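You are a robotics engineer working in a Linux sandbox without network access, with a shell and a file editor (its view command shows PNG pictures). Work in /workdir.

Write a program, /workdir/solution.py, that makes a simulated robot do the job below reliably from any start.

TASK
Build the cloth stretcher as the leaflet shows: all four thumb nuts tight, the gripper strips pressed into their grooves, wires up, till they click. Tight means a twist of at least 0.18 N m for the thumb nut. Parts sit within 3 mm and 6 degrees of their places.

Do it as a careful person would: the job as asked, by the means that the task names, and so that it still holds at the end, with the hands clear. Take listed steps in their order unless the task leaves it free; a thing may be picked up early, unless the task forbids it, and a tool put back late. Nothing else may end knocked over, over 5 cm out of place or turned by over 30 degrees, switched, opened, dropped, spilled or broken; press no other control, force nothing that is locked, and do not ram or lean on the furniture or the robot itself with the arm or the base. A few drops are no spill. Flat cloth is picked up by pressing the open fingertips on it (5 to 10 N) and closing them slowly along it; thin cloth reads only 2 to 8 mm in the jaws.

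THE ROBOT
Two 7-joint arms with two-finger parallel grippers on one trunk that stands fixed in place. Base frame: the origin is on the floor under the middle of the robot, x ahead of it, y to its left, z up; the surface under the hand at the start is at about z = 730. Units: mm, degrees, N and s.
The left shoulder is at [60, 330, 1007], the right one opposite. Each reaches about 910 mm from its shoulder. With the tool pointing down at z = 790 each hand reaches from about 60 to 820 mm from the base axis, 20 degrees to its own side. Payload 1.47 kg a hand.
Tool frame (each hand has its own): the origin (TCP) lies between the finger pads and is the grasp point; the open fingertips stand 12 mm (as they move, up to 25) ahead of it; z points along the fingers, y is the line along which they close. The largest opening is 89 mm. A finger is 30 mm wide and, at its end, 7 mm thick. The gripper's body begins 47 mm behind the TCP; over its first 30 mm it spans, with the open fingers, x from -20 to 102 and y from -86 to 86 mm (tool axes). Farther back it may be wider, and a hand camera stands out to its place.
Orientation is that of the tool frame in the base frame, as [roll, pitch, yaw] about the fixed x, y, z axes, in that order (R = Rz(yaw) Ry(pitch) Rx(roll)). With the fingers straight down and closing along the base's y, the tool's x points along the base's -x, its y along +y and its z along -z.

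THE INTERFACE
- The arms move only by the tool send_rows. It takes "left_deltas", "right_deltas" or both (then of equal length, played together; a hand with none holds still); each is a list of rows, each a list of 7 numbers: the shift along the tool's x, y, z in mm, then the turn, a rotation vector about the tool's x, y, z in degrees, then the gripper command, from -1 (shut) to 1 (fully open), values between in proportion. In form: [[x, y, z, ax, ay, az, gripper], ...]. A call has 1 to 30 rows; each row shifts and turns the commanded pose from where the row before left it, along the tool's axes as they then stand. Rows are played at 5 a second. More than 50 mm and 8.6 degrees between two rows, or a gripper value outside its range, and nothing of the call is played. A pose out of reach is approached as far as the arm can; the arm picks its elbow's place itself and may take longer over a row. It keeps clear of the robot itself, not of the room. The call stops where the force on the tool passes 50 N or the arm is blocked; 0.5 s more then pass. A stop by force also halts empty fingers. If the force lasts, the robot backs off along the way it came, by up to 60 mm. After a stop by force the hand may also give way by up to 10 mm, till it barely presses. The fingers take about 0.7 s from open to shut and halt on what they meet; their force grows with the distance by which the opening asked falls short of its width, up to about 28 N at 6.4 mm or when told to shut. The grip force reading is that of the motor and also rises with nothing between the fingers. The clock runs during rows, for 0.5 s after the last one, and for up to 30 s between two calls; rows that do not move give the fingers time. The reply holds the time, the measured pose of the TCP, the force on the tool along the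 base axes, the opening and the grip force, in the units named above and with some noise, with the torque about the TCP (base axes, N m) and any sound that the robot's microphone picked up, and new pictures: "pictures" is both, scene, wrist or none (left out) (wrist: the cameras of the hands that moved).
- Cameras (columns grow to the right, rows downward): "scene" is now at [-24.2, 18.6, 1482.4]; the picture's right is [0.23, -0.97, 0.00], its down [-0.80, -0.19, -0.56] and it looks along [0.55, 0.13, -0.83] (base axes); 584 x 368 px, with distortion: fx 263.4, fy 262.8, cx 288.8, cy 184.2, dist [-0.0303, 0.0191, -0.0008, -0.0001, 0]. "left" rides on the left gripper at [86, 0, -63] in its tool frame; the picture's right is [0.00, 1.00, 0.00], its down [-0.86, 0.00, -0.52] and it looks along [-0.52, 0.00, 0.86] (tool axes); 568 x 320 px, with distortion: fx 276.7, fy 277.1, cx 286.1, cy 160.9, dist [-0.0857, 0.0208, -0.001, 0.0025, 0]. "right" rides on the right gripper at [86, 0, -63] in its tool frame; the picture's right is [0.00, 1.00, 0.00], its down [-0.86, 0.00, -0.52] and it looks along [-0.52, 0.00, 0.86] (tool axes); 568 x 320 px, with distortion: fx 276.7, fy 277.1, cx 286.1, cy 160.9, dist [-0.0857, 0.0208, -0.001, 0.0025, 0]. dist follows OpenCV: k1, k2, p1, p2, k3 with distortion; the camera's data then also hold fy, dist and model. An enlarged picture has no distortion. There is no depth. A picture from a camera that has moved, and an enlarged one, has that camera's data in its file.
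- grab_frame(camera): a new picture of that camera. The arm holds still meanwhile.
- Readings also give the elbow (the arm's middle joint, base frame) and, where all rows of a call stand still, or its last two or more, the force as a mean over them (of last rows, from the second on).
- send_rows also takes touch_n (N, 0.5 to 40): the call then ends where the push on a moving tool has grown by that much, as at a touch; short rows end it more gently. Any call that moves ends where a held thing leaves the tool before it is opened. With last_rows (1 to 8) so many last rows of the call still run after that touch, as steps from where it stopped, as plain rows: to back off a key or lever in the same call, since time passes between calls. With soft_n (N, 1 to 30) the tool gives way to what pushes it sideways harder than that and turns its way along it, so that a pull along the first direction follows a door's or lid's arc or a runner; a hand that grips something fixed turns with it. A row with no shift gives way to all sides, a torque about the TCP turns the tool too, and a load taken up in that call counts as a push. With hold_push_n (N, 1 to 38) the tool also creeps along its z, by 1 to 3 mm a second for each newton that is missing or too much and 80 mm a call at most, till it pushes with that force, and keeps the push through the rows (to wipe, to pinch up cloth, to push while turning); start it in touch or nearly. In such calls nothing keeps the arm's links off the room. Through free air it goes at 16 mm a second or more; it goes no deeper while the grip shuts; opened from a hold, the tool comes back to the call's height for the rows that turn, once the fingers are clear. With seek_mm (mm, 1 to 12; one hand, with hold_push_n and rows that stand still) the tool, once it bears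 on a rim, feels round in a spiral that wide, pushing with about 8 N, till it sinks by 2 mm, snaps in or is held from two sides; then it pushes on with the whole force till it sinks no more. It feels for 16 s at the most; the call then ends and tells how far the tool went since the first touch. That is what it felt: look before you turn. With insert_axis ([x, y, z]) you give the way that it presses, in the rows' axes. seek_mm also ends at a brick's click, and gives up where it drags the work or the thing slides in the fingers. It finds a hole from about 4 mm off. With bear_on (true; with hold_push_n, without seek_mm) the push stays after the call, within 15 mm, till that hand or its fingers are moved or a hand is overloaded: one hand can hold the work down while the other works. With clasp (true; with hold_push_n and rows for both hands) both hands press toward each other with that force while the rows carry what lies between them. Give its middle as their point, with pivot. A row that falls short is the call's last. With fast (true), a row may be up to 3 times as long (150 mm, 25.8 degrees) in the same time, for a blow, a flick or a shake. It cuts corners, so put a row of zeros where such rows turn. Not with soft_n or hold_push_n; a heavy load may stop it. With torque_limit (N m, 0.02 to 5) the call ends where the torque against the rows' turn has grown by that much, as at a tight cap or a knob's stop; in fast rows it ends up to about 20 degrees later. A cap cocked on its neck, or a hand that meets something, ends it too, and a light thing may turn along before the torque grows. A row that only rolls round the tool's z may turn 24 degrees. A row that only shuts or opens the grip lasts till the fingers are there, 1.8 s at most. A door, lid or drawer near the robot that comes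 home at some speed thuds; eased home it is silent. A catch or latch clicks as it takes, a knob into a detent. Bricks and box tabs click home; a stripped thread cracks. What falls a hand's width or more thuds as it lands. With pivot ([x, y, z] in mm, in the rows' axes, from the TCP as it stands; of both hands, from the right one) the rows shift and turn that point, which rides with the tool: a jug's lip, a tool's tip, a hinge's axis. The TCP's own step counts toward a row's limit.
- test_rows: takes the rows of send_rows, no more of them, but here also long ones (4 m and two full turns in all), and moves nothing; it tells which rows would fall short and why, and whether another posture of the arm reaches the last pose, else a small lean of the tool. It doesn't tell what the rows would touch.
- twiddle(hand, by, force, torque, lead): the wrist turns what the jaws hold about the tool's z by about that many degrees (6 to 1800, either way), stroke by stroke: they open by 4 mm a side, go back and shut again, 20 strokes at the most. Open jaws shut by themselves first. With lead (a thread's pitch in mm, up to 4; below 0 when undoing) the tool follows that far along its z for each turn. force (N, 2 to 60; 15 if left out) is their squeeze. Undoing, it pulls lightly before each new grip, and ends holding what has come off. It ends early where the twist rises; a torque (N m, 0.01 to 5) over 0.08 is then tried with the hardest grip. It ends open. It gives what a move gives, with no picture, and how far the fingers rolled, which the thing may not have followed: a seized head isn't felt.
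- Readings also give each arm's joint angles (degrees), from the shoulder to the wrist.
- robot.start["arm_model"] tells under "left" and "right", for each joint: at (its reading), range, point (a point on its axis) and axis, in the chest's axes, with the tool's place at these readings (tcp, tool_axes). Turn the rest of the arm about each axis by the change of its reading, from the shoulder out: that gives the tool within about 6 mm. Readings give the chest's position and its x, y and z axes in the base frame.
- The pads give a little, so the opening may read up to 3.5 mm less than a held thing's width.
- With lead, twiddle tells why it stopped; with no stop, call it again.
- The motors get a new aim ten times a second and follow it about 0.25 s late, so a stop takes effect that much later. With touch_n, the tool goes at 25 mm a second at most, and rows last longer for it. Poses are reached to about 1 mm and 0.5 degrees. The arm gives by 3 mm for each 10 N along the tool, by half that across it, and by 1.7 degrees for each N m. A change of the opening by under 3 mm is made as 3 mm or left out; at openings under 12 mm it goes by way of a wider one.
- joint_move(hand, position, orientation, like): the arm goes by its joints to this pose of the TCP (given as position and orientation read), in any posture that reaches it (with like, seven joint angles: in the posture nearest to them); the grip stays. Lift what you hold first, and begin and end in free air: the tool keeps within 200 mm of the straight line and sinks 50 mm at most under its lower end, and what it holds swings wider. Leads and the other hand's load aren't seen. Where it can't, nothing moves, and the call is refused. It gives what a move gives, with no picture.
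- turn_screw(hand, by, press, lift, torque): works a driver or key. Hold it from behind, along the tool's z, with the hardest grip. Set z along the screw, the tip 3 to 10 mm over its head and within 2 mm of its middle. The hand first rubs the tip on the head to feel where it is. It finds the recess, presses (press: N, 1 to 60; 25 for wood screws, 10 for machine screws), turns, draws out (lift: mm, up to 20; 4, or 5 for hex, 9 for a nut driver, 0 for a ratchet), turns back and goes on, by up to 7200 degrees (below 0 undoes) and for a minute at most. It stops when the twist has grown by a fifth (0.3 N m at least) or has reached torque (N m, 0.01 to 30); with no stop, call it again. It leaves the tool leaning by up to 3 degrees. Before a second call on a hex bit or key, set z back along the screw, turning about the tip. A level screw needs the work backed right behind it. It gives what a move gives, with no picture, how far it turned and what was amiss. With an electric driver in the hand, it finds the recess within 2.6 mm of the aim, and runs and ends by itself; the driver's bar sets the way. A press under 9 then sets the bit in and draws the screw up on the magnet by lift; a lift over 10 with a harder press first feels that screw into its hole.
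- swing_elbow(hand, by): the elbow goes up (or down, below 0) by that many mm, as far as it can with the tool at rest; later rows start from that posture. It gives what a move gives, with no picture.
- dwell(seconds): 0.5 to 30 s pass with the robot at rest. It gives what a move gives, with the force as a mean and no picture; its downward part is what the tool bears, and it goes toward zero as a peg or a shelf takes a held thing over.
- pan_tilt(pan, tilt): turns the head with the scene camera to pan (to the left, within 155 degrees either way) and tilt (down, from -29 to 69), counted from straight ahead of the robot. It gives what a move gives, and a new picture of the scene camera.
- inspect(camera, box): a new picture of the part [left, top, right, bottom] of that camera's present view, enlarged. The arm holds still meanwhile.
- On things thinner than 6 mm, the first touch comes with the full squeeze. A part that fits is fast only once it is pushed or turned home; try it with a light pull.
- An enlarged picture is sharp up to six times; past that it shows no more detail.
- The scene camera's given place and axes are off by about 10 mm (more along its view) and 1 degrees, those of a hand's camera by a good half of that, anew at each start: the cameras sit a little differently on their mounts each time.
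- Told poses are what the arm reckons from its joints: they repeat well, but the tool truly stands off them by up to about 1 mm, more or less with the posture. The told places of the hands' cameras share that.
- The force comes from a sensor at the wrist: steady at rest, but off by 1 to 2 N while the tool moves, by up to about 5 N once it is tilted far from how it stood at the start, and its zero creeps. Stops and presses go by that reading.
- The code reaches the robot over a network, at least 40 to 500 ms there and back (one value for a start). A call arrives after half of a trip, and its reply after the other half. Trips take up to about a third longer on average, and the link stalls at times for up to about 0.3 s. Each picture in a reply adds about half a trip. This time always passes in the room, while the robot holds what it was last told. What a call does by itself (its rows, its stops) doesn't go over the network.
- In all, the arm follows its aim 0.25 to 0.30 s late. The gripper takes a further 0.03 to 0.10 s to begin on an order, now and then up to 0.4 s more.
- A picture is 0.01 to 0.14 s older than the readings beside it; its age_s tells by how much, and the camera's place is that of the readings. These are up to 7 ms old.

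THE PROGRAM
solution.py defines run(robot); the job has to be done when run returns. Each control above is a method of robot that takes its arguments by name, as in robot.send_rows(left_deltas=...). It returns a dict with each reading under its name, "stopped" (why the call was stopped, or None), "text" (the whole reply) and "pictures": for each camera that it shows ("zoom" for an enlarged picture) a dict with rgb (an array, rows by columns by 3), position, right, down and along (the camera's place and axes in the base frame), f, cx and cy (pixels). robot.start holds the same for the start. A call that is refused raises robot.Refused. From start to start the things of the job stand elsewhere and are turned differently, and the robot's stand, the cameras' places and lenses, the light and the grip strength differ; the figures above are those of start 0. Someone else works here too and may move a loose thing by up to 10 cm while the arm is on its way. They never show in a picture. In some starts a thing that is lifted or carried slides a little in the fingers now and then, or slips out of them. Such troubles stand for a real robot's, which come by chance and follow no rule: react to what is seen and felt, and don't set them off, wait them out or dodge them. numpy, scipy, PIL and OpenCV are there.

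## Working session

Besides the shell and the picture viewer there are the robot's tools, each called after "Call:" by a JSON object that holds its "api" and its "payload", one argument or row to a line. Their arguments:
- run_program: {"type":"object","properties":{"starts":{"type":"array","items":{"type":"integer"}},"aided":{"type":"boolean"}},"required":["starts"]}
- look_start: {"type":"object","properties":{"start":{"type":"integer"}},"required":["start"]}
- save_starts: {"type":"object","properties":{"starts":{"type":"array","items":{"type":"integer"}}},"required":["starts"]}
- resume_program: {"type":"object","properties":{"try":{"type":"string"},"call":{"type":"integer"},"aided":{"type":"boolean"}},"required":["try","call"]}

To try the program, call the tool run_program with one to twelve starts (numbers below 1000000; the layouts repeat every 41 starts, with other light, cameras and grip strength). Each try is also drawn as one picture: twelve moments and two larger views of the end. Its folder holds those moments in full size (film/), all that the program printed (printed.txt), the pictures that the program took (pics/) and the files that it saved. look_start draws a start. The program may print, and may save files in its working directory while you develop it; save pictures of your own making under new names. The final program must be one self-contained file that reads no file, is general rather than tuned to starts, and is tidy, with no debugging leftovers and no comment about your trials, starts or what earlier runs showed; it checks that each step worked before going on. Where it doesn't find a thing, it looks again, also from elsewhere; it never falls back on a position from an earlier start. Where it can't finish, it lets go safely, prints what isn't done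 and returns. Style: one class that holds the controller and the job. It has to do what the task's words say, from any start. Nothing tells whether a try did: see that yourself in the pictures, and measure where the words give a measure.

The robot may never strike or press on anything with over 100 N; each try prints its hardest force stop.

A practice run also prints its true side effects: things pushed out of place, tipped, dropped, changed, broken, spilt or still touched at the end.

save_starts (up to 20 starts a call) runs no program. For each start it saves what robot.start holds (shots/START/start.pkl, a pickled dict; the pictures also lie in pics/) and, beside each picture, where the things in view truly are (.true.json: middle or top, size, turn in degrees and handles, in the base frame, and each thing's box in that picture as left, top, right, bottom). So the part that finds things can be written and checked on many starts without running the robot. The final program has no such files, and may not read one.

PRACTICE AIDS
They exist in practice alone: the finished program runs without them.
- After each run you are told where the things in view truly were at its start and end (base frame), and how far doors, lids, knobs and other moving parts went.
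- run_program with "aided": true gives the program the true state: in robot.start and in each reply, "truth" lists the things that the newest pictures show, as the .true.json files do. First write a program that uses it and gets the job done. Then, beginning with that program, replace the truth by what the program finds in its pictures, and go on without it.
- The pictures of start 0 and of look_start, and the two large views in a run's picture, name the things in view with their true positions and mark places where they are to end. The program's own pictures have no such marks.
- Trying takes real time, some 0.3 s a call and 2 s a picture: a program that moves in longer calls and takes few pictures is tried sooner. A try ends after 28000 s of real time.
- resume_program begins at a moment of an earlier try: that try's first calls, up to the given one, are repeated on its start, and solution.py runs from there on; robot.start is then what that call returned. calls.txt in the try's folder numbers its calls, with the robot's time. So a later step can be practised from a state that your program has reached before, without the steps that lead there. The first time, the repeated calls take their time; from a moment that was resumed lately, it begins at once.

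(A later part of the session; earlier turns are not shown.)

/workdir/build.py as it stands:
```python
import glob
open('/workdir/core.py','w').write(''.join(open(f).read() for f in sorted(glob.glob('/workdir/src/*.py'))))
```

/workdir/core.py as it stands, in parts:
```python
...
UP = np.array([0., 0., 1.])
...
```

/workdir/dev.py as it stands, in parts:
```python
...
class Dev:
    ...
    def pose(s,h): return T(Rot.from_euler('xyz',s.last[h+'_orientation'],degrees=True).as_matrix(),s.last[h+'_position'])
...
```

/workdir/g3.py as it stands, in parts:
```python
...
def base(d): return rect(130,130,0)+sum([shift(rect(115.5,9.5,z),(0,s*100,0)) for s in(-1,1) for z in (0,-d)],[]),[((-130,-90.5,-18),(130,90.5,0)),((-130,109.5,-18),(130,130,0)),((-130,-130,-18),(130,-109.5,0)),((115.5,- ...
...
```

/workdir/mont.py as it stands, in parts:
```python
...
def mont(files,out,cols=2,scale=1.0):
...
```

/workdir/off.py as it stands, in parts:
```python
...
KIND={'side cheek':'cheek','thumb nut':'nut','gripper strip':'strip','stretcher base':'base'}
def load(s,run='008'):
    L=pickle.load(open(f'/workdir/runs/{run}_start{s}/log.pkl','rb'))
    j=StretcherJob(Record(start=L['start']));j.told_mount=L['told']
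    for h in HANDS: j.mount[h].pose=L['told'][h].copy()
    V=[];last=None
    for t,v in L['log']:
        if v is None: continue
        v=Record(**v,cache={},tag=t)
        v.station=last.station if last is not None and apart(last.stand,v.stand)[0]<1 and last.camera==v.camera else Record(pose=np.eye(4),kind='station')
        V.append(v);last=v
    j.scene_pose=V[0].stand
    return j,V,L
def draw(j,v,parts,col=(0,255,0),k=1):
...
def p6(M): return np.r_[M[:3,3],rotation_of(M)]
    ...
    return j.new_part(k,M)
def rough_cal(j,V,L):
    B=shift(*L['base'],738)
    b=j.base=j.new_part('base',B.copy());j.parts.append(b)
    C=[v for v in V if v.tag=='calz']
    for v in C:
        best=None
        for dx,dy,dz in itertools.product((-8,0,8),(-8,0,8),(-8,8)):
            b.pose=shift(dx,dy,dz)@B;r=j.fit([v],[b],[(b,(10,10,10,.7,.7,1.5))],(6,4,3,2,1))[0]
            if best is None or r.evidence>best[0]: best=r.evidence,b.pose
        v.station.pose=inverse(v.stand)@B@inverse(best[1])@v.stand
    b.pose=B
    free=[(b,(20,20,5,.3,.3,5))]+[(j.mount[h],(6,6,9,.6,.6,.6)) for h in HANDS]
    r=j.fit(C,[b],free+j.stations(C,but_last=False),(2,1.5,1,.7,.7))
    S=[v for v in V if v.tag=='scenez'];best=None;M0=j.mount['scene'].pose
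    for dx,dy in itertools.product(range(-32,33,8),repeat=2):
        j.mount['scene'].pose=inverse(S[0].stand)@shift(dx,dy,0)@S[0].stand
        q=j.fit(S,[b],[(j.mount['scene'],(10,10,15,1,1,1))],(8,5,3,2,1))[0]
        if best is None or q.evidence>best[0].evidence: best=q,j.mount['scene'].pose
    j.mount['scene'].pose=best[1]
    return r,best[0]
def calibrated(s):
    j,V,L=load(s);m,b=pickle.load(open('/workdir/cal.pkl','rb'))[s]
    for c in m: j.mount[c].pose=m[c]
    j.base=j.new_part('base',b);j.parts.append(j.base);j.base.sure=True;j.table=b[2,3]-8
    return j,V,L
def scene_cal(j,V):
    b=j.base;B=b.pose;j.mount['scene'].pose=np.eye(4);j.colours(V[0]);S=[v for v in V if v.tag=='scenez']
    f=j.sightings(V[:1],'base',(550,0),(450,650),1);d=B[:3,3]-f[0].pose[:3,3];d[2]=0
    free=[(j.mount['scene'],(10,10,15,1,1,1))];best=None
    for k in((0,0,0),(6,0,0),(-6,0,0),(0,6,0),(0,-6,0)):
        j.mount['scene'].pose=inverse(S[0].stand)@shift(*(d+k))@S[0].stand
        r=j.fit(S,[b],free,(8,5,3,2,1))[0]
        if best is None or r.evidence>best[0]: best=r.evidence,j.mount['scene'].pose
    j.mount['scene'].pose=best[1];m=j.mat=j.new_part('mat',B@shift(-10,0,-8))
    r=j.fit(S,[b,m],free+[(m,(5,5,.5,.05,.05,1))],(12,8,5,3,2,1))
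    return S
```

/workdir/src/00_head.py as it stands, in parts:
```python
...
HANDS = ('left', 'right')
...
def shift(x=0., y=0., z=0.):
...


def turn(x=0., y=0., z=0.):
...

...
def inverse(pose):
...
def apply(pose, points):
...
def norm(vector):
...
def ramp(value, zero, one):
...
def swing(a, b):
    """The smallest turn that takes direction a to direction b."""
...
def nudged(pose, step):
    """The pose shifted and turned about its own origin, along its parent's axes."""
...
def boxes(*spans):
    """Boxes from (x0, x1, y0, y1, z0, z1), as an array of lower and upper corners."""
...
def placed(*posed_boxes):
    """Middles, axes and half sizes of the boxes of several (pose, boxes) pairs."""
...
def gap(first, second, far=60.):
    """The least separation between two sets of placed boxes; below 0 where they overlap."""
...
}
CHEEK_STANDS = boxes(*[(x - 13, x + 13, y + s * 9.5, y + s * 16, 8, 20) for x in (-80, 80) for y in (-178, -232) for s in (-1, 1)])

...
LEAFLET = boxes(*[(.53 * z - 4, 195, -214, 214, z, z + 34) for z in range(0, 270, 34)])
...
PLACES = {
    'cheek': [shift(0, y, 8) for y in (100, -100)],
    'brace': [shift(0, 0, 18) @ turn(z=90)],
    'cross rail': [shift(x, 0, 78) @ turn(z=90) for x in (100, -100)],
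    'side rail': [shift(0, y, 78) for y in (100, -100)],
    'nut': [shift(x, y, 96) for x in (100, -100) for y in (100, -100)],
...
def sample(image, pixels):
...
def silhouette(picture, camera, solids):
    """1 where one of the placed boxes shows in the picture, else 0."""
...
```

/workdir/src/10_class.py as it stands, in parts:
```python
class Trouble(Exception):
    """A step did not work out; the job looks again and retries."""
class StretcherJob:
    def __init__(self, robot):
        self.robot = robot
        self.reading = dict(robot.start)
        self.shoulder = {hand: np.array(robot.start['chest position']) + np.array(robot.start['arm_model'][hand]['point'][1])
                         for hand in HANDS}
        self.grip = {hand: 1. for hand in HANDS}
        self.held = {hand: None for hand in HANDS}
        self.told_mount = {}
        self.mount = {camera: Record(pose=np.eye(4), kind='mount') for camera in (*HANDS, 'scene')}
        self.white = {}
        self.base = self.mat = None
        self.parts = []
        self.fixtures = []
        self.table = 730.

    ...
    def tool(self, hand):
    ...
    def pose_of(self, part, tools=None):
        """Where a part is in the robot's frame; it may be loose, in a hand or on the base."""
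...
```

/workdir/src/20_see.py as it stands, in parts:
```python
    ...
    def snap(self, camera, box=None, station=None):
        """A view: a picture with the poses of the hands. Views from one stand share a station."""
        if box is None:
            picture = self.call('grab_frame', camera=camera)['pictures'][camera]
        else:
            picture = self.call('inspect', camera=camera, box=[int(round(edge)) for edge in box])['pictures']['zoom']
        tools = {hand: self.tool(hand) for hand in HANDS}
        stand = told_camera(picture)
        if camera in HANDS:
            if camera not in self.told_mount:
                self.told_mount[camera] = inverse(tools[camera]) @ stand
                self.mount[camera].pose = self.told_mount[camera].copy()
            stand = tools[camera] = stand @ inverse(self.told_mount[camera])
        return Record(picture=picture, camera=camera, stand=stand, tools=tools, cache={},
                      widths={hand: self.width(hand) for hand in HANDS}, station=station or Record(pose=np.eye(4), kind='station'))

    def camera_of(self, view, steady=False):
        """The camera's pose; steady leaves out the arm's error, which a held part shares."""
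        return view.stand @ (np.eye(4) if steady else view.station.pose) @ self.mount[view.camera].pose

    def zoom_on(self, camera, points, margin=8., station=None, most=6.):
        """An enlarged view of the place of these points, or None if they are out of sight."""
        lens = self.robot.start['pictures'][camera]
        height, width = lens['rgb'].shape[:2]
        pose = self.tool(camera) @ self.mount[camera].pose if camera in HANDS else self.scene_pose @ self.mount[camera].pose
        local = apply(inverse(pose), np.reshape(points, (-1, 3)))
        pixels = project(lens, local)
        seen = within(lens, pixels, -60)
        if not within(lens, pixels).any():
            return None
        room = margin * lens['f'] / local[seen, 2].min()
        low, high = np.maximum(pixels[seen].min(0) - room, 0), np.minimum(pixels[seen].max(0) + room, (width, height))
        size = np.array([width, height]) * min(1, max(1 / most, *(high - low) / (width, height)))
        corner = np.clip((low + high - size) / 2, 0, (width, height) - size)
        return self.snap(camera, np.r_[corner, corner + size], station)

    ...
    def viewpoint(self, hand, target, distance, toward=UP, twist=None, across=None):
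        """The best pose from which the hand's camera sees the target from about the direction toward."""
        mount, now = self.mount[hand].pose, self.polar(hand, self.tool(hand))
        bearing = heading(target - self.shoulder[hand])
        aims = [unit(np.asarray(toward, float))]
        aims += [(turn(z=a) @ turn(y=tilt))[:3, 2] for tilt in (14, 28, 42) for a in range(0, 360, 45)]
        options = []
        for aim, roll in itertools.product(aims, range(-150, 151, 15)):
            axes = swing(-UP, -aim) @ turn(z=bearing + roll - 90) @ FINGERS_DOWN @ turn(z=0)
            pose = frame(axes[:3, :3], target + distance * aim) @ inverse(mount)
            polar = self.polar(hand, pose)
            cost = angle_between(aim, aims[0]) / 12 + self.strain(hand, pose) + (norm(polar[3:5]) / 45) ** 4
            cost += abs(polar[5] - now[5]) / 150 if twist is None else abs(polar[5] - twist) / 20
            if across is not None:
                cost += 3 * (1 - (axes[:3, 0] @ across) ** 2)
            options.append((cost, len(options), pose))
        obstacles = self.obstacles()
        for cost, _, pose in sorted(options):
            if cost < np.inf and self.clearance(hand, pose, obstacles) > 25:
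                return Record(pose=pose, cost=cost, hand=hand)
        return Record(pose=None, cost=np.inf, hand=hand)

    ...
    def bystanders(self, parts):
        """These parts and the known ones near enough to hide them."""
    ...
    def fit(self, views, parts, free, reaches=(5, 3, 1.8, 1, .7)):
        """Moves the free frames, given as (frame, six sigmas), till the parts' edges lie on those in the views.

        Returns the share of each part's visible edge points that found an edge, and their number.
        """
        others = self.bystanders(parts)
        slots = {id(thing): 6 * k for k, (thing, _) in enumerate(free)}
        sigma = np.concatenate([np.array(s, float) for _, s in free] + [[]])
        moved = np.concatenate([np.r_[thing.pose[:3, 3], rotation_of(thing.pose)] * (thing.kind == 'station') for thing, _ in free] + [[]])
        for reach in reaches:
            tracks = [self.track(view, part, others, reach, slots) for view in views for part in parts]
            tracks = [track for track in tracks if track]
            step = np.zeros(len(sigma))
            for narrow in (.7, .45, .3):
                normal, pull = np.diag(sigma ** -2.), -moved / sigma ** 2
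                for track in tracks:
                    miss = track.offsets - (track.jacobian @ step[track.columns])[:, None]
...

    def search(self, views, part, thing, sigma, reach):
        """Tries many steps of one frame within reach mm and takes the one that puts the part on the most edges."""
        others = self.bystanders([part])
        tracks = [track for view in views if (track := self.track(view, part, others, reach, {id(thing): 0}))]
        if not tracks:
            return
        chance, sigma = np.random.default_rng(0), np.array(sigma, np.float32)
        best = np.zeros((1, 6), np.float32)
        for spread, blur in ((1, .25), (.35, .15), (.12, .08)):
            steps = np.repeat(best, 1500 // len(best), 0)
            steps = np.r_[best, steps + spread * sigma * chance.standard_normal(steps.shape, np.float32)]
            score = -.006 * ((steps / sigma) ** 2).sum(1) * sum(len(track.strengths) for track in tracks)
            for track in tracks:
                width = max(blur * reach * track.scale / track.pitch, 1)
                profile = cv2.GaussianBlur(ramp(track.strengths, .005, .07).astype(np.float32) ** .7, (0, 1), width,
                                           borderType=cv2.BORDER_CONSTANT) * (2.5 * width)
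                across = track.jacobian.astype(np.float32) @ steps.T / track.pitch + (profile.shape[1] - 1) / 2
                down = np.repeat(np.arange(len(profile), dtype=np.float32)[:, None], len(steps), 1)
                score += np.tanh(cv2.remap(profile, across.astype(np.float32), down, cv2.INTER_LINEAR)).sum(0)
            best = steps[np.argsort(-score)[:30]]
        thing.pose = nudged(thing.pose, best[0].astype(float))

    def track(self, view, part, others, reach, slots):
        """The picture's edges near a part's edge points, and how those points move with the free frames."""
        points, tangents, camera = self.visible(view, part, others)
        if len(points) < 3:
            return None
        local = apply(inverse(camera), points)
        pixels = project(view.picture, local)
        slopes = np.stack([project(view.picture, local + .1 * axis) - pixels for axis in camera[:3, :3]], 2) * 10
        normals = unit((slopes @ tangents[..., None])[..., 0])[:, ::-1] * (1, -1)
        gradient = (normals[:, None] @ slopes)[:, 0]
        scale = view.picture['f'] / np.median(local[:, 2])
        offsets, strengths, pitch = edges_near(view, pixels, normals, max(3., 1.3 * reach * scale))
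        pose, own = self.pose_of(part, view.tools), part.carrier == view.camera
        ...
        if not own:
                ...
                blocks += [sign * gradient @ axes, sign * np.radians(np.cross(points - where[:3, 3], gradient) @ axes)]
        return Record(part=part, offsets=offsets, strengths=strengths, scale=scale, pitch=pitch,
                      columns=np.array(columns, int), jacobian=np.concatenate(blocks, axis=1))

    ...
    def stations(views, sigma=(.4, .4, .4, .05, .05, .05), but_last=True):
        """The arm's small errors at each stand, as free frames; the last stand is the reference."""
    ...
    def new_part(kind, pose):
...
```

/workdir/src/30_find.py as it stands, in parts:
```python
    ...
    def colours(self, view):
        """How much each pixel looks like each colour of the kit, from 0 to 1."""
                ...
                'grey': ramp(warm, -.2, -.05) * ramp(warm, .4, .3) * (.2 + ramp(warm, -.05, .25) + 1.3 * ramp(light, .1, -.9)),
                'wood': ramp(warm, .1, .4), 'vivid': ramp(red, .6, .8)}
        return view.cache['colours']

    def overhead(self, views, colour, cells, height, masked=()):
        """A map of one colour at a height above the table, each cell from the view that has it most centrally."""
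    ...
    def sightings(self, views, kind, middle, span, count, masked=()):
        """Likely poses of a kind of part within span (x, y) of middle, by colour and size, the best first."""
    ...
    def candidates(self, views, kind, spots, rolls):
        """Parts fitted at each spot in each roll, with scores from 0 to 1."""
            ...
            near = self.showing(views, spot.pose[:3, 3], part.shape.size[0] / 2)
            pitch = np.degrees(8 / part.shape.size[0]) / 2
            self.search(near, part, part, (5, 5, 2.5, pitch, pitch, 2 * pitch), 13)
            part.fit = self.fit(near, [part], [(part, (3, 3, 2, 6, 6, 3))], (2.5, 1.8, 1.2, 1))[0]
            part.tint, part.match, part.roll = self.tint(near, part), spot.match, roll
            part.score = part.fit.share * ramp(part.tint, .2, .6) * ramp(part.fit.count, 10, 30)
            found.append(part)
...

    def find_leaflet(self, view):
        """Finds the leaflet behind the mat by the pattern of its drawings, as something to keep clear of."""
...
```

```bash
cd /workdir; cat >> src/30_find.py <<'E'

    def lock_on(self, views, loose_frame):
        """Finds the base in views from one stand and sets a camera's frame so that it shows in its known place."""
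        spots = self.sightings(views, 'base', self.base.pose[:2, 3], (230, 230), 1)
        if not spots:
            raise Trouble('the base is not in sight')
        seen = self.new_part('base', nudged(self.base.pose, np.r_[(spots[0].pose - self.base.pose)[:2, 3], 0, 0, 0, 0]))
        self.search(views, seen, seen, (4, 4, 9, .5, .5, 1), 13)
        self.fit(views, [seen], [(seen, (3, 3, 6, .7, .7, 1))], (3, 2, 1.3, 1))
        stand = views[0].stand
        loose_frame.pose = inverse(stand) @ self.base.pose @ inverse(seen.pose) @ stand @ loose_frame.pose

    def scene_views(self):
        """The table in enlarged pictures from the head."""
        middle = self.base.pose[:3, 3]
        return [view for x, y in itertools.product((-110, 200), (-520, -200, 120, 440))
                if (view := self.zoom_on('scene', middle + [(x + a, y + b, 0) for a in (-160, 160) for b in (-165, 165)]))]

    def find_parts(self, views, kinds, middle, span, least=.45):
        """Adds the loose parts that the views show, as many of each kind as are missing."""
        for kind in kinds:
            missing = len(PLACES[kind]) - sum(part.kind == kind for part in self.parts)
            if not missing:
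                continue
            masked = [(self.pose_of(part), part.shape.solid) for part in self.parts if part.carrier not in HANDS]
            masked += [(f.pose, f.boxes) for f in self.fixtures if f.boxes is LEAFLET]
            spots = self.sightings(views, kind, middle, span, missing + (10 if kind in ('strip', 'cheek') else 4), masked)
            if kind == 'cheek':
                spots += [Record(pose=self.mat.pose @ shift(0, y), match=1) for y in STANDS]
            found = self.candidates(views, kind, spots, (0, 90) if kind == 'strip' else (0,))
            for part in sorted(found, key=lambda part: -part.score):
                if missing and part.score > least and gap(placed((part.pose, part.shape.solid)), placed(*masked)) > -5:
                    self.parts.append(part)
                    masked.append((part.pose, part.shape.solid))
                    missing -= 1

    def find_clutter(self, views):
        """Small things of a strong colour that do not belong to the kit, as something to keep clear of."""
        cells = np.dstack(np.meshgrid(np.arange(-200, 380, 3.), np.arange(-760, 620, 3.))) + self.mat.pose[:2, 3]
        masked = [(self.pose_of(part), part.shape.bulk + [[-6], [6]]) for part in self.parts if part.carrier not in HANDS]
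        vivid = self.overhead(views, 'vivid', cells, 20, masked + [(f.pose, f.boxes) for f in self.fixtures])
        _, _, stats, middles = cv2.connectedComponentsWithStats((vivid > .5).astype(np.uint8))
        return [Record(pose=shift(*cells[int(row), int(column)], self.table), boxes=boxes((-22, 22, -22, 22, 0, 46)), ground=False)
                for (_, _, width, height, area), (column, row) in zip(stats, middles) if area > 35 and 6 < min(width, height) <= max(width, height) < 24]

    def take_stock(self, wide, views):
        """Finds the mat, the leaflet, clutter and all loose parts in pictures from the head."""
        self.parts = [part for part in self.parts if part is self.base or part.carrier]
        self.fixtures = [Record(pose=self.mat.pose, boxes=np.r_[self.mat.shape.solid, CHEEK_STANDS], ground=True)]
        self.fixtures += filter(None, [self.find_leaflet(wide)])
        self.find_parts(views, ('cheek', 'side rail', 'brace', 'cross rail', 'strip', 'nut'), self.mat.pose[:2, 3] + (80, -50), (300, 630))
        self.fixtures += self.find_clutter(views)
E
python - <<'E'
s=open('/workdir/src/00_head.py').read()
s=s.replace("CHEEK_STANDS = boxes(*[(x - 13, x + 13, y + s * 9.5, y + s * 16, 8, 20) for x in (-80, 80) for y in (-178, -232) for s in (-1, 1)])","STANDS = (-178, -232)\nCHEEK_STANDS = boxes(*[(x - 13, x + 13, y + s * 9.5, y + s * 16, 8, 20) for x in (-80, 80) for y in STANDS for s in (-1, 1)])")
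open('/workdir/src/00_head.py','w').write(s)
s=open('/workdir/src/20_see.py').read()
s=s.replace("(thing.kind == 'station')","(thing.kind == 'error')").replace("kind='station'","kind='error'")
s=s.replace("return view.stand @ (np.eye(4) if steady else view.station.pose) @ self.mount[view.camera].pose","return view.stand @ (np.eye(4) if steady else view.station.pose) @ self.lens(view.camera)")
s=s.replace('''    def camera_of(''','''    def lens(self, camera):
        """A camera's pose on its hand, as told and then corrected."""
        return self.told_mount[camera] @ self.mount[camera].pose

    def camera_of(''')
s=s.replace("""            if camera not in self.told_mount:
                self.told_mount[camera] = inverse(tools[camera]) @ stand
                self.mount[camera].pose = self.told_mount[camera].copy()
""","""            self.told_mount.setdefault(camera, inverse(tools[camera]) @ stand)
""")
s=s.replace("pose = self.tool(camera) @ self.mount[camera].pose if camera in HANDS else self.scene_pose @ self.mount[camera].pose","pose = (self.tool(camera) if camera in HANDS else self.scene_pose) @ self.lens(camera)")
s=s.replace("mount, now = self.mount[hand].pose,","mount, now = self.lens(hand),")
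open('/workdir/src/20_see.py','w').write(s)
s=open('/workdir/src/10_class.py').read()
s=s.replace("self.told_mount = {}","self.told_mount = {'scene': np.eye(4)}").replace("kind='mount'","kind='error'")
open('/workdir/src/10_class.py','w').write(s)
s=open('/workdir/off.py').read()
s=s.replace("kind='station'","kind='error'").replace("j.told_mount=L['told']\n    for h in HANDS: j.mount[h].pose=L['told'][h].copy()","j.told_mount.update(L['told'])")
s=s[:s.index('def rough_cal')]+s[s.index('def calibrated'):s.index('def scene_cal')]
s=s.replace("j.table=b[2,3]-8","j.table=b[2,3]-8;j.mat=j.new_part('mat',b@shift(-10,0,-8))")
open('/workdir/off.py','w').write(s)
E
python build.py
cat > t1.py <<'E'
from off import *
cal={};ims=[]
for s in (2,5,7,9,11,14,18):
    j,V,L=load(s);t0=time.time()
    b=j.base=j.new_part('base',shift(L['base'][0]+5,L['base'][1]-9,738)@turn(z=1));j.parts.append(b)
    for c in('scene','left','right'): j.colours([v for v in V if v.camera==c][0])
    C=[v for v in V if v.tag=='calz']
    for v in C: j.lock_on([v],v.station)
    free=[(b,(20,20,1,.3,.3,5))]+[(j.mount[h],(6,6,9,.6,.6,.6)) for h in HANDS]
    r=j.fit(C,[b],free+j.stations(C,but_last=False),(2,1.5,1,.7,.7))
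    S=[v for v in V if v.tag=='scenez'];j.table=b.pose[2,3]-8;b.sure=True
    j.lock_on(S,j.mount['scene']);free=[(j.mount['scene'],(10,10,15,1,1,1))]
    m=j.mat=j.new_part('mat',b.pose@shift(-10,0,-8))
    j.fit(S,[b],free,(2,1.3));r+=j.fit(S,[b,m],free+[(m,(5,5,.5,.05,.05,1))],(10,7,5,3,2,1))
    cal[s]=({c:m.pose for c,m in j.mount.items()},b.pose)
    t1=time.time();j.take_stock(V[0],S)
    print(s,p6(inverse(shift(*L['base'],738))@b.pose),[round(float(x.share),2) for x in r],len(j.parts),[f.pose[:2,3]-b.pose[:2,3] for f in j.fixtures[2:]],round(t1-t0,1),round(time.time()-t1,1))
    out=[]
    for t in L['truth']:
        k=KIND.get(t['name'],t['name'])
        if k not in PLACES: continue
        d=[(norm((apply(p.pose,p.shape.middle)-t['centre'])[:2]),p.score) for p in j.parts if p.kind==k]
        out.append('%s %.0f/%.2f'%(k[:2],*min(d)) if d and min(d)[0]<15 else f"MISS {k} {t['centre']}")
    print('   ',*out)
    if s in(5,18): ims+=[draw(j,v,j.parts[1:],k=1.4) for v in S[1:2]+S[4:5]]
pickle.dump(cal,open('cal.pkl','wb'))
mont(ims,'v/a.png',2,1)
E
python t1.py | sed 's/0\././g'
```

```text
2 [-1.06 -.21 -.34 -.07  .08 -.15] [1.0, 1.0, .94] 16 [array([ 104.97, -577.28])] 1.2 7.3
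    ch 2/.92 ch 1/.92 br 1/.98 cr 2/.90 cr 1/.92 si 0/.94 si 1/.94 nu 3/.76 nu 2/.75 nu 2/.66 nu 3/.63 st 1/.93 st 2/.85 st 2/1.00 st 3/.73
5 [ .1  -.11 -1.05  .01 -.06 -.36] [.95, .78, .48] 16 [array([ 114.92, -577.08])] 1.0 7.5
    ch 11/.96 ch 11/.94 br 13/.98 MISS cross rail [87.0, 38.0, 744.0] MISS cross rail [697.0, 318.0, 747.0] MISS side rail [622.0, 318.0, 747.0] MISS side rail [547.0, 318.0, 747.0] nu 13/.61 nu 8/.71 MISS nut [505.0, -456.0, 745.0] nu 12/.76 st 13/.96 st 11/.93 st 12/.95 st 7/.93
7 [-.92 -.03 -.09 -.09  .07  .06] [1.0, 1.0, .84] 16 [array([ 108.03, -577.14])] 1.0 6.6
    ch 0/.96 ch 1/.92 br 1/.98 cr 3/.75 cr 1/.95 si 1/.98 si 3/.57 nu 3/.58 nu 1/.81 nu 4/.59 nu 5/.47 st 0/.93 st 1/.99 st 1/.89 st 1/.96
9 [-.17 -.73 -.81 -.03  .07 -.42] [.93, 1.0, .91] 16 [array([ 102.28, -576.96])] .9 5.7
    ch 2/.96 ch 2/.96 br 2/.99 cr 9/.83 cr 2/.98 si 2/.98 si 3/.98 nu 3/.79 nu 5/.76 nu 2/.81 nu 3/.70 st 4/.94 st 2/.76 st 1/.97 st 2/.90
11 [-.81  .6   .27 -.09  .06 -.01] [1.0, .93, .93] 16 [array([ 104.99, -577.17])] .8 4.8
    ch 1/.96 ch 1/.92 br 2/.98 cr 1/.97 cr 1/.98 si 1/.97 si 1/.98 nu 1/.75 nu 0/.74 nu 2/.83 nu 2/.82 st 0/.97 st 1/.86 st 1/.98 st 0/.94
14 [ 1.15 -.45  .39 -.06 -.08 -.01] [.99, 1.0, .94] 16 [array([ 105.09, -577.2 ])] .8 5.9
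    ch 2/.98 ch 2/.94 br 2/.96 cr 2/.99 cr 2/.92 si 2/.98 si 2/.98 nu 3/.58 nu 4/.78 nu 3/.69 nu 1/.74 st 2/.99 st 2/.99 st 2/.99 st 0/.90
18 [-1.02 -.48 -1.02 -.09  .1   .03] [1.0, 1.0, .95] 16 [array([ 105.13, -577.09])] .9 6.7
    ch 1/.97 ch 2/.94 br 0/.95 cr 3/.82 cr 0/.92 si 1/.95 si 0/.98 MISS nut [625.0, -416.0, 742.0] nu 1/.73 nu 2/.77 nu 2/.73 st 1/.99 st 1/.98 MISS strip [823.0, -236.0, 738.0] st 1/.95
```

View /workdir/v/a.png

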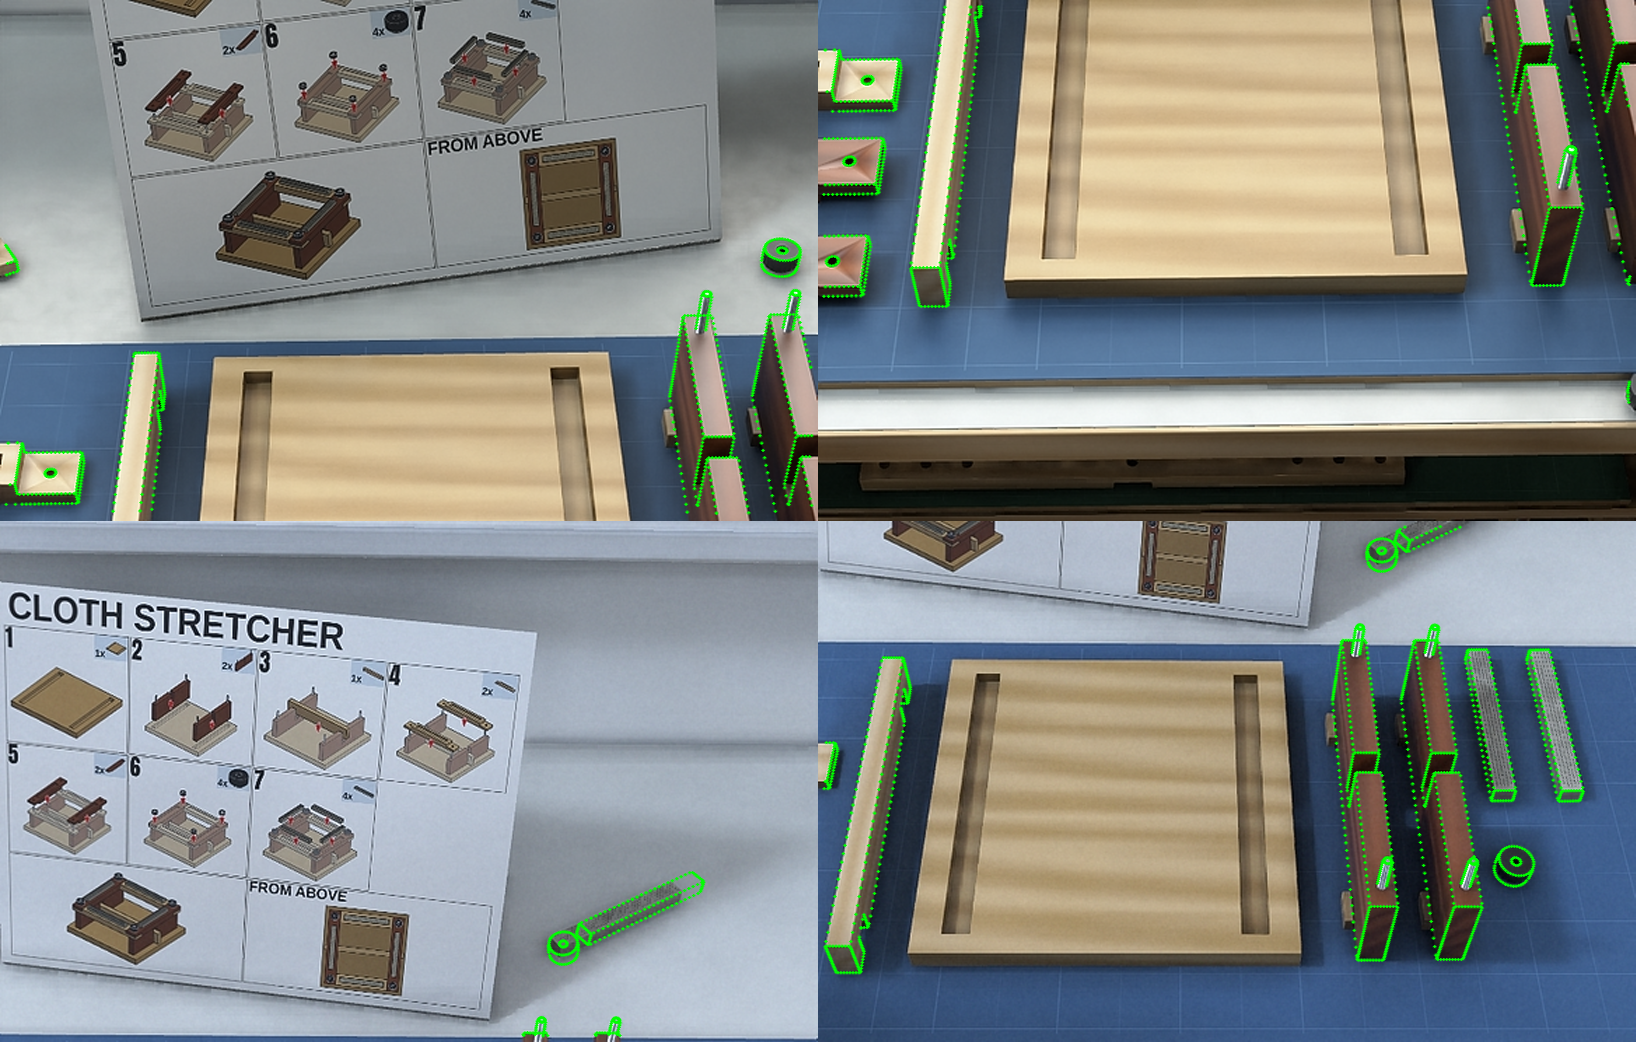

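```bash
cd /workdir; python - <<'E'
s=open('src/20_see.py').read()
a=s.index("    def search(");b=s.index("    def track(")
s=s[:a]+'''    def search(self, views, part, axes, sigma):
        """Tries many steps of a part, of about sigma along and round these axes, and takes the one onto the most edges."""
        basis = (np.kron(np.eye(2), axes) * sigma).astype(np.float32)
        others, reach = self.bystanders([part]), 2 * max(sigma[:3]) + 3
        tracks = [track for view in views if (track := self.track(view, part, others, reach, {id(part): 0}))]
        chance, best = np.random.default_rng(0), np.zeros((1, 6), np.float32)
        for spread, blur in ((1, 3), (.4, 1.8), (.15, 1)):
            steps = np.repeat(best, 1500 // len(best), 0)
            steps = np.r_[best, steps + spread * chance.standard_normal(steps.shape, np.float32)]
            score = -(steps ** 2).sum(1) * (1 + .005 * sum(len(track.strengths) for track in tracks))
            for track in tracks:
                width = max(blur * track.scale / track.pitch, 1)
                profile = cv2.GaussianBlur(ramp(track.strengths, .005, .07).astype(np.float32) ** .7, (0, 1), width,
                                           borderType=cv2.BORDER_CONSTANT) * np.float32(2.5 * width)
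                across = (track.jacobian @ basis / track.pitch).astype(np.float32) @ steps.T + (profile.shape[1] - 1) / 2
                down = np.repeat(np.arange(len(profile), dtype=np.float32)[:, None], len(steps), 1)
                score += np.tanh(cv2.remap(profile, across, down, cv2.INTER_LINEAR)).sum(0)
            best = steps[np.argsort(-score)[:30]]
        part.pose = nudged(part.pose, (basis @ best[0]).astype(float))

'''+s[b:]
open('src/20_see.py','w').write(s)
s=open('src/30_find.py').read()
s=s.replace("""        self.search(views, seen, seen, (4, 4, 9, .5, .5, 1), 13)
        self.fit(views, [seen], [(seen, (3, 3, 6, .7, .7, 1))], (3, 2, 1.3, 1))
        stand = views[0].stand
""","""        stand, sight = views[0].stand, seen.pose[:3, 3] - self.camera_of(views[0])[:3, 3]
        start, options = seen.pose, []
        for depth in (-.03, 0, .03):
            seen.pose = shift(*depth * sight) @ start
            self.search(views, seen, swing(UP, sight)[:3, :3], (3, 3, 6, .7, .7, 1))
            result = self.fit(views, [seen], [(seen, (5, 5, 8, 1, 1, 1))], (3, 2, 1.3, 1))[0]
            options.append((result.evidence, depth, seen.pose))
        seen.pose = max(options)[2]
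""")
s=s.replace("""            pitch = np.degrees(8 / part.shape.size[0]) / 2
            self.search(near, part, part, (5, 5, 2.5, pitch, pitch, 2 * pitch), 13)
""","""            sigma = (4, 4, 3, 14, 14, 1) if kind == 'nut' else (11 if kind == 'strip' else 6, 4, 2.5, 5, 2, 2)
            self.search(near, part, spot.pose[:3, :3], sigma)
""")
s=s.replace("""            part.score = part.fit.share * ramp(""","""            part.score = min(part.fit.share * (1.25 if kind == 'nut' else 1), 1) * ramp(""")
s=s.replace("ramp(part.tint, .2, .6) * ramp(part.fit.count, 10, 30)","ramp(part.tint, .2, .65) * ramp(part.fit.count, 10, 30)")
s=s.replace("for part in sorted(found, key=lambda part: -part.score):","for part in sorted(found, key=lambda part: -part.score - (part.match if kind == 'nut' else 0)):")
open('src/30_find.py','w').write(s)
E
python build.py; python t1.py | sed 's/0\././g'
```

```text
2 [-1.06 -.21 -.34 -.07  .08 -.15] [1.0, .79, .5] 16 [array([  89.19, -558.53])] 1.7 7.0
    ch 13/.74 ch 9/.74 br 13/.73 MISS cross rail [758.0, 492.0, 745.0] MISS cross rail [619.0, 464.0, 747.0] MISS side rail [522.0, 468.0, 747.0] si 15/.65 nu 7/.90 nu 8/.89 MISS nut [695.0, -36.0, 737.0] MISS nut [787.0, -163.0, 737.0] st 14/.78 MISS strip [64.0, -198.0, 746.0] st 7/.74 st 13/.47
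5 [ .1  -.11 -1.05  .01 -.06 -.36] [.95, .59, .43] 15 [array([  89.53, -554.3 ])] 1.4 7.1
    ch 11/.65 MISS cheek [652.0, -242.0, 788.0] MISS brace [652.0, 161.0, 756.0] MISS cross rail [87.0, 38.0, 744.0] MISS cross rail [697.0, 318.0, 747.0] MISS side rail [622.0, 318.0, 747.0] MISS side rail [547.0, 318.0, 747.0] nu 5/.51 MISS nut [909.0, -274.0, 737.0] MISS nut [505.0, -456.0, 745.0] MISS nut [691.0, -513.0, 737.0] MISS strip [74.0, -298.0, 746.0] MISS strip [74.0, -348.0, 746.0] st 8/.75 MISS strip [831.0, -489.0, 738.0]
7 [-.92 -.03 -.09 -.09  .07  .06] [1.0, .68, .26] 16 [array([  92.62, -555.53])] 1.4 5.6
    ch 5/.61 ch 10/.53 MISS brace [502.0, 261.0, 756.0] MISS cross rail [706.0, 474.0, 745.0] MISS cross rail [547.0, 418.0, 747.0] MISS side rail [472.0, 418.0, 747.0] si 8/.66 nu 10/.76 nu 1/1.00 nu 5/.86 MISS nut [611.0, -367.0, 741.0] st 12/.81 MISS strip [59.0, -248.0, 746.0] st 6/.74 MISS strip [576.0, -421.0, 738.0]
9 [-.17 -.73 -.8  -.03  .07 -.42] [.93, 1.0, .91] 16 [array([ 102.28, -576.95])] 1.2 5.3
    ch 2/.96 ch 2/.96 br 3/.98 cr 7/.97 cr 3/.98 si 3/.98 si 3/.98 nu 2/.89 nu 5/.96 nu 2/1.00 nu 3/.79 st 2/.94 st 3/.78 st 1/.95 st 4/.84
11 [-.81  .6   .27 -.09  .06 -.01] [1.0, .73, .38] 16 [array([  93.79, -559.71])] 1.6 6.5
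    ch 10/.86 ch 9/.84 br 11/.84 MISS cross rail [722.0, 518.0, 747.0] MISS cross rail [647.0, 518.0, 747.0] MISS side rail [568.0, 581.0, 747.0] si 9/.75 nu 11/.99 nu 10/.94 nu 3/1.00 nu 14/.95 st 12/.97 st 14/.82 st 4/.83 st 9/.87
14 [ 1.15 -.45  .39 -.06 -.08 -.01] [.99, 1.0, .95] 16 [array([ 105.09, -577.2 ])] 1.4 6.5
    ch 2/.98 ch 2/.94 br 3/.96 cr 2/.98 cr 2/.92 si 2/.98 si 3/.98 nu 2/.75 nu 4/.95 nu 4/.85 nu 0/.92 st 2/.99 st 2/.99 st 2/1.00 st 5/.82
18 [-1.02 -.48 -1.02 -.09  .1   .03] [1.0, .76, .4] 16 [array([  93.03, -539.31])] 1.5 6.3
    ch 15/.70 MISS cheek [502.0, -192.0, 788.0] br 3/.70 MISS cross rail [728.0, 456.0, 744.0] MISS cross rail [547.0, 368.0, 747.0] si 4/.69 si 9/.61 MISS nut [625.0, -416.0, 742.0] MISS nut [40.0, -372.0, 745.0] MISS nut [458.0, -246.0, 745.0] MISS nut [416.0, -482.0, 737.0] MISS strip [59.0, -248.0, 746.0] MISS strip [59.0, -298.0, 746.0] MISS strip [823.0, -236.0, 738.0] MISS strip [31.0, -298.0, 738.0]
```

```bash
cd /workdir; python - <<'E'
s=open('t1.py').read()
s=s.replace("j.fit(S,[b],free,(2,1.3));r+=j.fit(S,[b,m],free+[(m,(5,5,.5,.05,.05,1))],(10,7,5,3,2,1))","r+=j.fit(S,[b],free,(2,1.3));j.search(S,m,np.eye(3),(3,3,1,.2,.2,.3));print(p6(inverse(b.pose)@m.pose),p6(j.mount['scene'].pose));m.pose=b.pose@shift(*(inverse(b.pose)@m.pose)[:2,3],-8);r+=j.fit(S,[b,m],free+[(m,(5,5,.5,.05,.05,1))],(3,2.5,2,1.5,1))")
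open('t1.py','w').write(s)
E
python t1.py | sed 's/0\././g'
```

```text
[-7.25  .27 -7.6  -.    .05 -.05] [  5.77 -17.58  25.42  -.85  -.48   .6 ]
2 [-1.06 -.21 -.34 -.07  .08 -.15] [1.0, .79, .79, .54] 16 [array([  9.02, -558.68])] 1.6 5.8
    ch 2/.68 ch 9/.76 br 14/.72 MISS cross rail [758.0, 492.0, 745.0] MISS cross rail [619.0, 464.0, 747.0] MISS side rail [522.0, 468.0, 747.0] MISS side rail [43.0, 486.0, 747.0] nu 8/.88 nu 9/.90 MISS nut [695.0, -36.0, 737.0] MISS nut [787.0, -163.0, 737.0] st 13/.82 MISS strip [64.0, -198.0, 746.0] st 7/.92 st 11/.80
[-5.83 -1.13 -7.72  .02  .1  -.02] [ 2.02 1.59 37.39  1.44 -.09  .98]
5 [ .1  -.11 -1.05  .01 -.06 -.36] [.95, .62, .58, .63] 15 [array([  91.78, -554.28])] 1.3 6.2
    ch 9/.62 ch 14/.71 MISS brace [652.0, 161.0, 756.0] MISS cross rail [87.0, 38.0, 744.0] MISS cross rail [697.0, 318.0, 747.0] MISS side rail [622.0, 318.0, 747.0] MISS side rail [547.0, 318.0, 747.0] nu 4/.47 MISS nut [909.0, -274.0, 737.0] MISS nut [505.0, -456.0, 745.0] MISS nut [691.0, -513.0, 737.0] MISS strip [74.0, -298.0, 746.0] MISS strip [74.0, -348.0, 746.0] st 8/.79 MISS strip [831.0, -489.0, 738.0]
[-7.53 -.09 -8.03 -.07  .02 -.  ] [-12.32 -13.96  29.13  -1.5   -.07  -.28]
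7 [-.92 -.03 -.09 -.09  .07  .06] [1.0, .68, .67, .28] 16 [array([  93.1 , -553.28])] 1.5 5.6
    ch 10/.67 ch 11/.55 br 13/.71 MISS cross rail [706.0, 474.0, 745.0] MISS cross rail [547.0, 418.0, 747.0] MISS side rail [472.0, 418.0, 747.0] si 10/.66 nu 10/.84 nu 1/1.00 nu 6/.78 MISS nut [611.0, -367.0, 741.0] MISS strip [59.0, -198.0, 746.0] MISS strip [59.0, -248.0, 746.0] st 6/.74 MISS strip [576.0, -421.0, 738.0]
[-8.2  -.34 -8.97 -.04  .16 -.09] [-18.92  14.87  -1.38   .12   .7    .49]
9 [-.17 -.73 -.8  -.03  .07 -.42] [.93, .77, .81, .79] 16 [array([ 103.06, -571.06])] 1.2 5.2
    ch 4/.93 ch 3/.92 br 3/.92 cr 10/.82 cr 5/.92 si 5/.96 si 4/.91 nu 6/.91 nu 9/.95 nu 4/1.00 nu 2/.77 st 3/.93 st 5/.91 st 3/.87 st 9/.86
[-7.38  5.9  -8.27  .01  .03  .07] [ -2.63 -16.82  3.27  -.69   .49   .1 ]
11 [-.81  .6   .27 -.09  .06 -.01] [1.0, .73, .73, .59] 16 [array([  92.6 , -558.73])] 1.2 5.7
    ch 9/.84 ch 9/.72 br 11/.83 MISS cross rail [722.0, 518.0, 747.0] MISS cross rail [647.0, 518.0, 747.0] MISS side rail [568.0, 581.0, 747.0] si 9/.75 nu 11/1.00 nu 10/.89 nu 5/1.00 nu 14/.94 st 13/.97 st 13/.83 st 6/.69 st 9/.88
[-9.9  -.09 -8.36 -.04  .2  -.03] [ .18  .25  8.5  -.18 -.56 -.3 ]
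14 [ 1.15 -.45  .39 -.06 -.08 -.01] [.99, 1.0, 1.0, .94] 16 [array([ 105.08, -577.2 ])] 1.5 5.5
    ch 2/.98 ch 3/.94 br 3/.96 cr 1/.99 cr 2/.92 si 1/.98 si 3/.98 nu 2/.76 nu 5/.95 nu 5/.85 nu 0/.95 st 2/.99 st 1/.92 st 2/1.00 st 5/.80
[-6.85  .98 -7.73  .07  .02 -.01] [-.98 -6.89 28.39 -.81  1.22 -.23]
18 [-1.02 -.48 -1.02 -.09  .1   .03] [1.0, .76, .76, .46] 16 [array([  93.37, -538.76])] 1.2 5.9
    ch 15/.70 MISS cheek [502.0, -192.0, 788.0] br 2/.75 MISS cross rail [728.0, 456.0, 744.0] MISS cross rail [547.0, 368.0, 747.0] si 3/.70 si 13/.68 MISS nut [625.0, -416.0, 742.0] MISS nut [40.0, -372.0, 745.0] MISS nut [458.0, -246.0, 745.0] MISS nut [416.0, -482.0, 737.0] MISS strip [59.0, -248.0, 746.0] MISS strip [59.0, -298.0, 746.0] MISS strip [823.0, -236.0, 738.0] MISS strip [31.0, -298.0, 738.0]
```

```bash
cd /workdir; python - <<'E'
s=open('src/20_see.py').read()
a=s.index("    def search(");b=s.index("    def track(")
s=s[:a]+'''    def search(self, views, part, axes, sigma):
        """Tries many steps of a part, of about sigma along and round these axes, and takes the best by edges and colour."""
        basis = np.kron(np.eye(2), axes) * sigma
        others, reach = self.bystanders([part]), 2 * max(sigma[:3]) + 3
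        tracks = [track for view in views if (track := self.track(view, part, others, reach, {id(part): 0}))]
        borders = [self.colour_border(track) for track in tracks]
        chance, best = np.random.default_rng(0), np.zeros((1, 6))
        for spread, blur in ((1, 3), (.4, 1.8), (.2, 1.2), (.1, .8)):
            steps = np.repeat(best, 1200 // len(best), 0)
            steps = np.r_[best, steps + spread * chance.standard_normal(steps.shape)]
            score = -(steps ** 2).sum(1) * (1 + .005 * sum(len(track.strengths) for track in tracks))
            for track, border in zip(tracks, borders):
                width = max(blur * track.scale / track.pitch, 1)
                edges = cv2.GaussianBlur(ramp(track.strengths, .005, .07) ** .7, (0, 1), width, borderType=cv2.BORDER_CONSTANT)
                profile = (np.tanh(2.5 * width * edges) + 1.5 * border).astype(np.float32)
                across = np.float32(track.jacobian @ basis / track.pitch) @ np.float32(steps.T) + (profile.shape[1] - 1) / 2
                down = np.repeat(np.arange(len(profile), dtype=np.float32)[:, None], len(steps), 1)
                score += cv2.remap(profile, across, down, cv2.INTER_LINEAR).sum(0)
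            best = steps[np.argsort(-score)[:30]]
        part.pose = nudged(part.pose, basis @ best[0])

    def colour_border(self, track):
        """How well the part's colour ends at each offset from the points of its silhouette."""
        view, part, count = track.view, track.part, track.strengths.shape[1]
        mask = silhouette(view.picture, track.camera, placed((self.pose_of(part, view.tools), part.shape.solid)))
        before, after = (np.float32(sample(mask, (track.pixels + s * 3 * track.scale * track.normals)[:, None])) for s in (-1, 1))
        line = track.pixels[:, None] + track.pitch * (np.arange(count) - (count - 1) / 2)[:, None] * track.normals[:, None]
        half = int(5 * track.scale / track.pitch) + 1
        colour = sample(self.colours(view)[part.shape.colour], line).clip(0, 1)
        return (before - after) * cv2.filter2D(colour, -1, np.r_[np.ones(half), 0, -np.ones(half)][None] / half, borderType=cv2.BORDER_REPLICATE)

'''+s[b:]
s=s.replace("return Record(part=part, offsets=offsets, strengths=strengths, scale=scale, pitch=pitch,\n                      columns","return Record(part=part, view=view, camera=camera, pixels=pixels, normals=normals, offsets=offsets, strengths=strengths,\n                      scale=scale, pitch=pitch, columns")
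open('src/20_see.py','w').write(s)
s=open('src/30_find.py').read()
s=s.replace("'wood': ramp(warm, .1, .4),","'blue': ramp(warm, -.2, -.35), 'wood': ramp(warm, .1, .4),")
open('src/30_find.py','w').write(s)
E
python build.py; python t1.py | sed 's/0\././g'
```

```text
[-3.04  1.12 -7.52  .09  .01  .03] [  5.8  -17.56  25.44  -.85  -.48   .6 ]
2 [-1.06 -.21 -.34 -.07  .08 -.15] [1.0, .79, .79, .34] 16 [array([  9.98, -557.59])] 1.7 6.5
    ch 2/.68 ch 10/.71 br 10/.87 MISS cross rail [758.0, 492.0, 745.0] MISS cross rail [619.0, 464.0, 747.0] MISS side rail [522.0, 468.0, 747.0] si 14/.69 nu 7/.88 nu 8/.91 MISS nut [695.0, -36.0, 737.0] MISS nut [787.0, -163.0, 737.0] st 13/.87 st 14/.81 st 7/.92 st 13/.63
[-15.59   2.66  -7.01  -.08  -.62  -.  ] [ 2.05  4.79 44.63  1.68 -.18  .95]
5 [ .1  -.11 -1.05  .01 -.06 -.36] [.95, .67, .67, .38] 16 [array([ 103.71, -552.99])] 1.5 6.9
    ch 4/.66 ch 6/.70 MISS brace [652.0, 161.0, 756.0] MISS cross rail [87.0, 38.0, 744.0] MISS cross rail [697.0, 318.0, 747.0] MISS side rail [622.0, 318.0, 747.0] MISS side rail [547.0, 318.0, 747.0] MISS nut [464.0, -234.0, 737.0] nu 14/.98 MISS nut [505.0, -456.0, 745.0] MISS nut [691.0, -513.0, 737.0] st 9/.91 st 11/.92 st 15/.79 MISS strip [831.0, -489.0, 738.0]
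[-9.2   6.08 -8.95 -.03  .24 -.01] [-19.12  12.27  -.32   .66   .08  -.29]
7 [-.92 -.03 -.09 -.09  .07  .06] [1.0, .84, .93, .75] 16 [array([ 107.95, -575.19])] 1.6 6.4
    ch 2/.96 ch 1/.91 br 0/.97 cr 5/.94 cr 0/.94 si 0/.97 si 2/.69 nu 3/.78 nu 1/1.00 nu 3/.89 nu 5/.59 st 1/.97 st 2/.98 st 1/.90 st 3/.98
[-8.11 -4.98 -8.92 -.12  .25 -.17] [-18.63  14.26  -1.98   .08   .69   .49]
9 [-.17 -.73 -.81 -.03  .07 -.42] [.93, .77, .82, .77] 16 [array([ 103.01, -572.25])] 1.5 6.3
    ch 3/.93 ch 2/.89 br 2/.92 cr 8/.94 cr 5/.94 si 4/.95 si 5/.94 nu 6/.96 nu 8/.95 nu 4/1.00 nu 2/.76 st 3/.93 st 5/.88 st 4/.92 st 5/.85
[-9.19  .33 -9.05 -.01  .19 -.01] [-1.08 -.36 -.78  .54  .54  .15]
11 [-.81  .6   .27 -.09  .06 -.01] [1.0, .92, .93, .93] 16 [array([ 105.  , -577.17])] 1.5 6.0
    ch 1/.97 ch 1/.91 br 1/.97 cr 2/.96 cr 2/.98 si 1/.97 si 2/.98 nu 2/.95 nu 1/.95 nu 2/1.00 nu 2/.97 st 1/.98 st 1/.87 st 1/.98 st 3/.80
[-9.52 -.12 -8.77  .06  .31  .03] [ .2   .26  8.51 -.18 -.56 -.3 ]
14 [ 1.15 -.45  .39 -.06 -.08 -.01] [.99, 1.0, 1.0, .94] 16 [array([ 105.08, -577.2 ])] 1.1 4.8
    ch 2/.98 ch 3/.94 br 3/.95 cr 2/.99 cr 2/.92 si 4/.97 si 3/.98 nu 2/.85 nu 4/.95 nu 4/.86 nu 1/.94 st 2/.99 st 2/.99 st 2/.99 st 1/.74
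[-9.3  -.23 -9.34  .07  .13  .01] [  7.14  -.1  -14.89   .16   1.26  -.22]
18 [-1.02 -.48 -1.02 -.09  .1   .03] [1.0, 1.0, 1.0, .94] 16 [array([ 105.13, -577.1 ])] 1.3 5.5
    ch 1/.98 ch 1/.93 br 0/.95 cr 3/.94 cr 0/.92 si 1/.95 si 1/.98 nu 2/.72 nu 2/.92 nu 1/.92 nu 1/.94 st 1/.99 st 1/.98 MISS strip [823.0, -236.0, 738.0] st 7/.86
```

```bash
cd /workdir; cat > t3.py <<'E'
from off import *
ims=[]
for s in (2,):
    j,V,L=calibrated(s);j.colours(V[0]);S=[v for v in V if v.tag=='scenez']
    j.mount['scene'].pose=np.eye(4)
    os_,of=j.search,j.fit
    def se(views,part,*a):
        p0=p6(part.pose);os_(views,part,*a);print(p0,p6(part.pose));ims.append(draw(j,S[4],[part]))
    def fi(views,parts,*a):
        r=of(views,parts,*a);print(p6(parts[0].pose),r);ims.append(draw(j,S[4],parts));return r
    j.search,j.fit=se,fi
    j.lock_on(S,j.mount['scene'])
mont(ims,'v/a.png',2,1.3)
E
python t3.py
```

```text
[533.88 133.66 760.16  -0.07   0.08  -0.15] [539.02 137.3  756.9   -0.68  -0.24  -0.09]
[541.68 137.63 753.55  -0.87  -0.75  -0.01] [namespace(share=np.float64(0.7870682402257585), count=941, evidence=np.float64(364.23121405243865))]
[550.94 137.79 737.66  -0.07   0.08  -0.15] [556.34 137.96 725.32  -0.93   0.82  -0.08]
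[558.65 138.08 724.7   -0.86  -0.52   0.01] [namespace(share=np.float64(0.9777777777777777), count=405, evidence=np.float64(233.99999999999994))]
[567.99 141.92 715.16  -0.07   0.08  -0.15] [561.84 139.85 719.51   0.05  -0.04   0.48]
[558.99 138.11 725.13  -0.81  -0.89   0.02] [namespace(share=np.float64(0.951479876195321), count=426, evidence=np.float64(234.93042725920674))]
```

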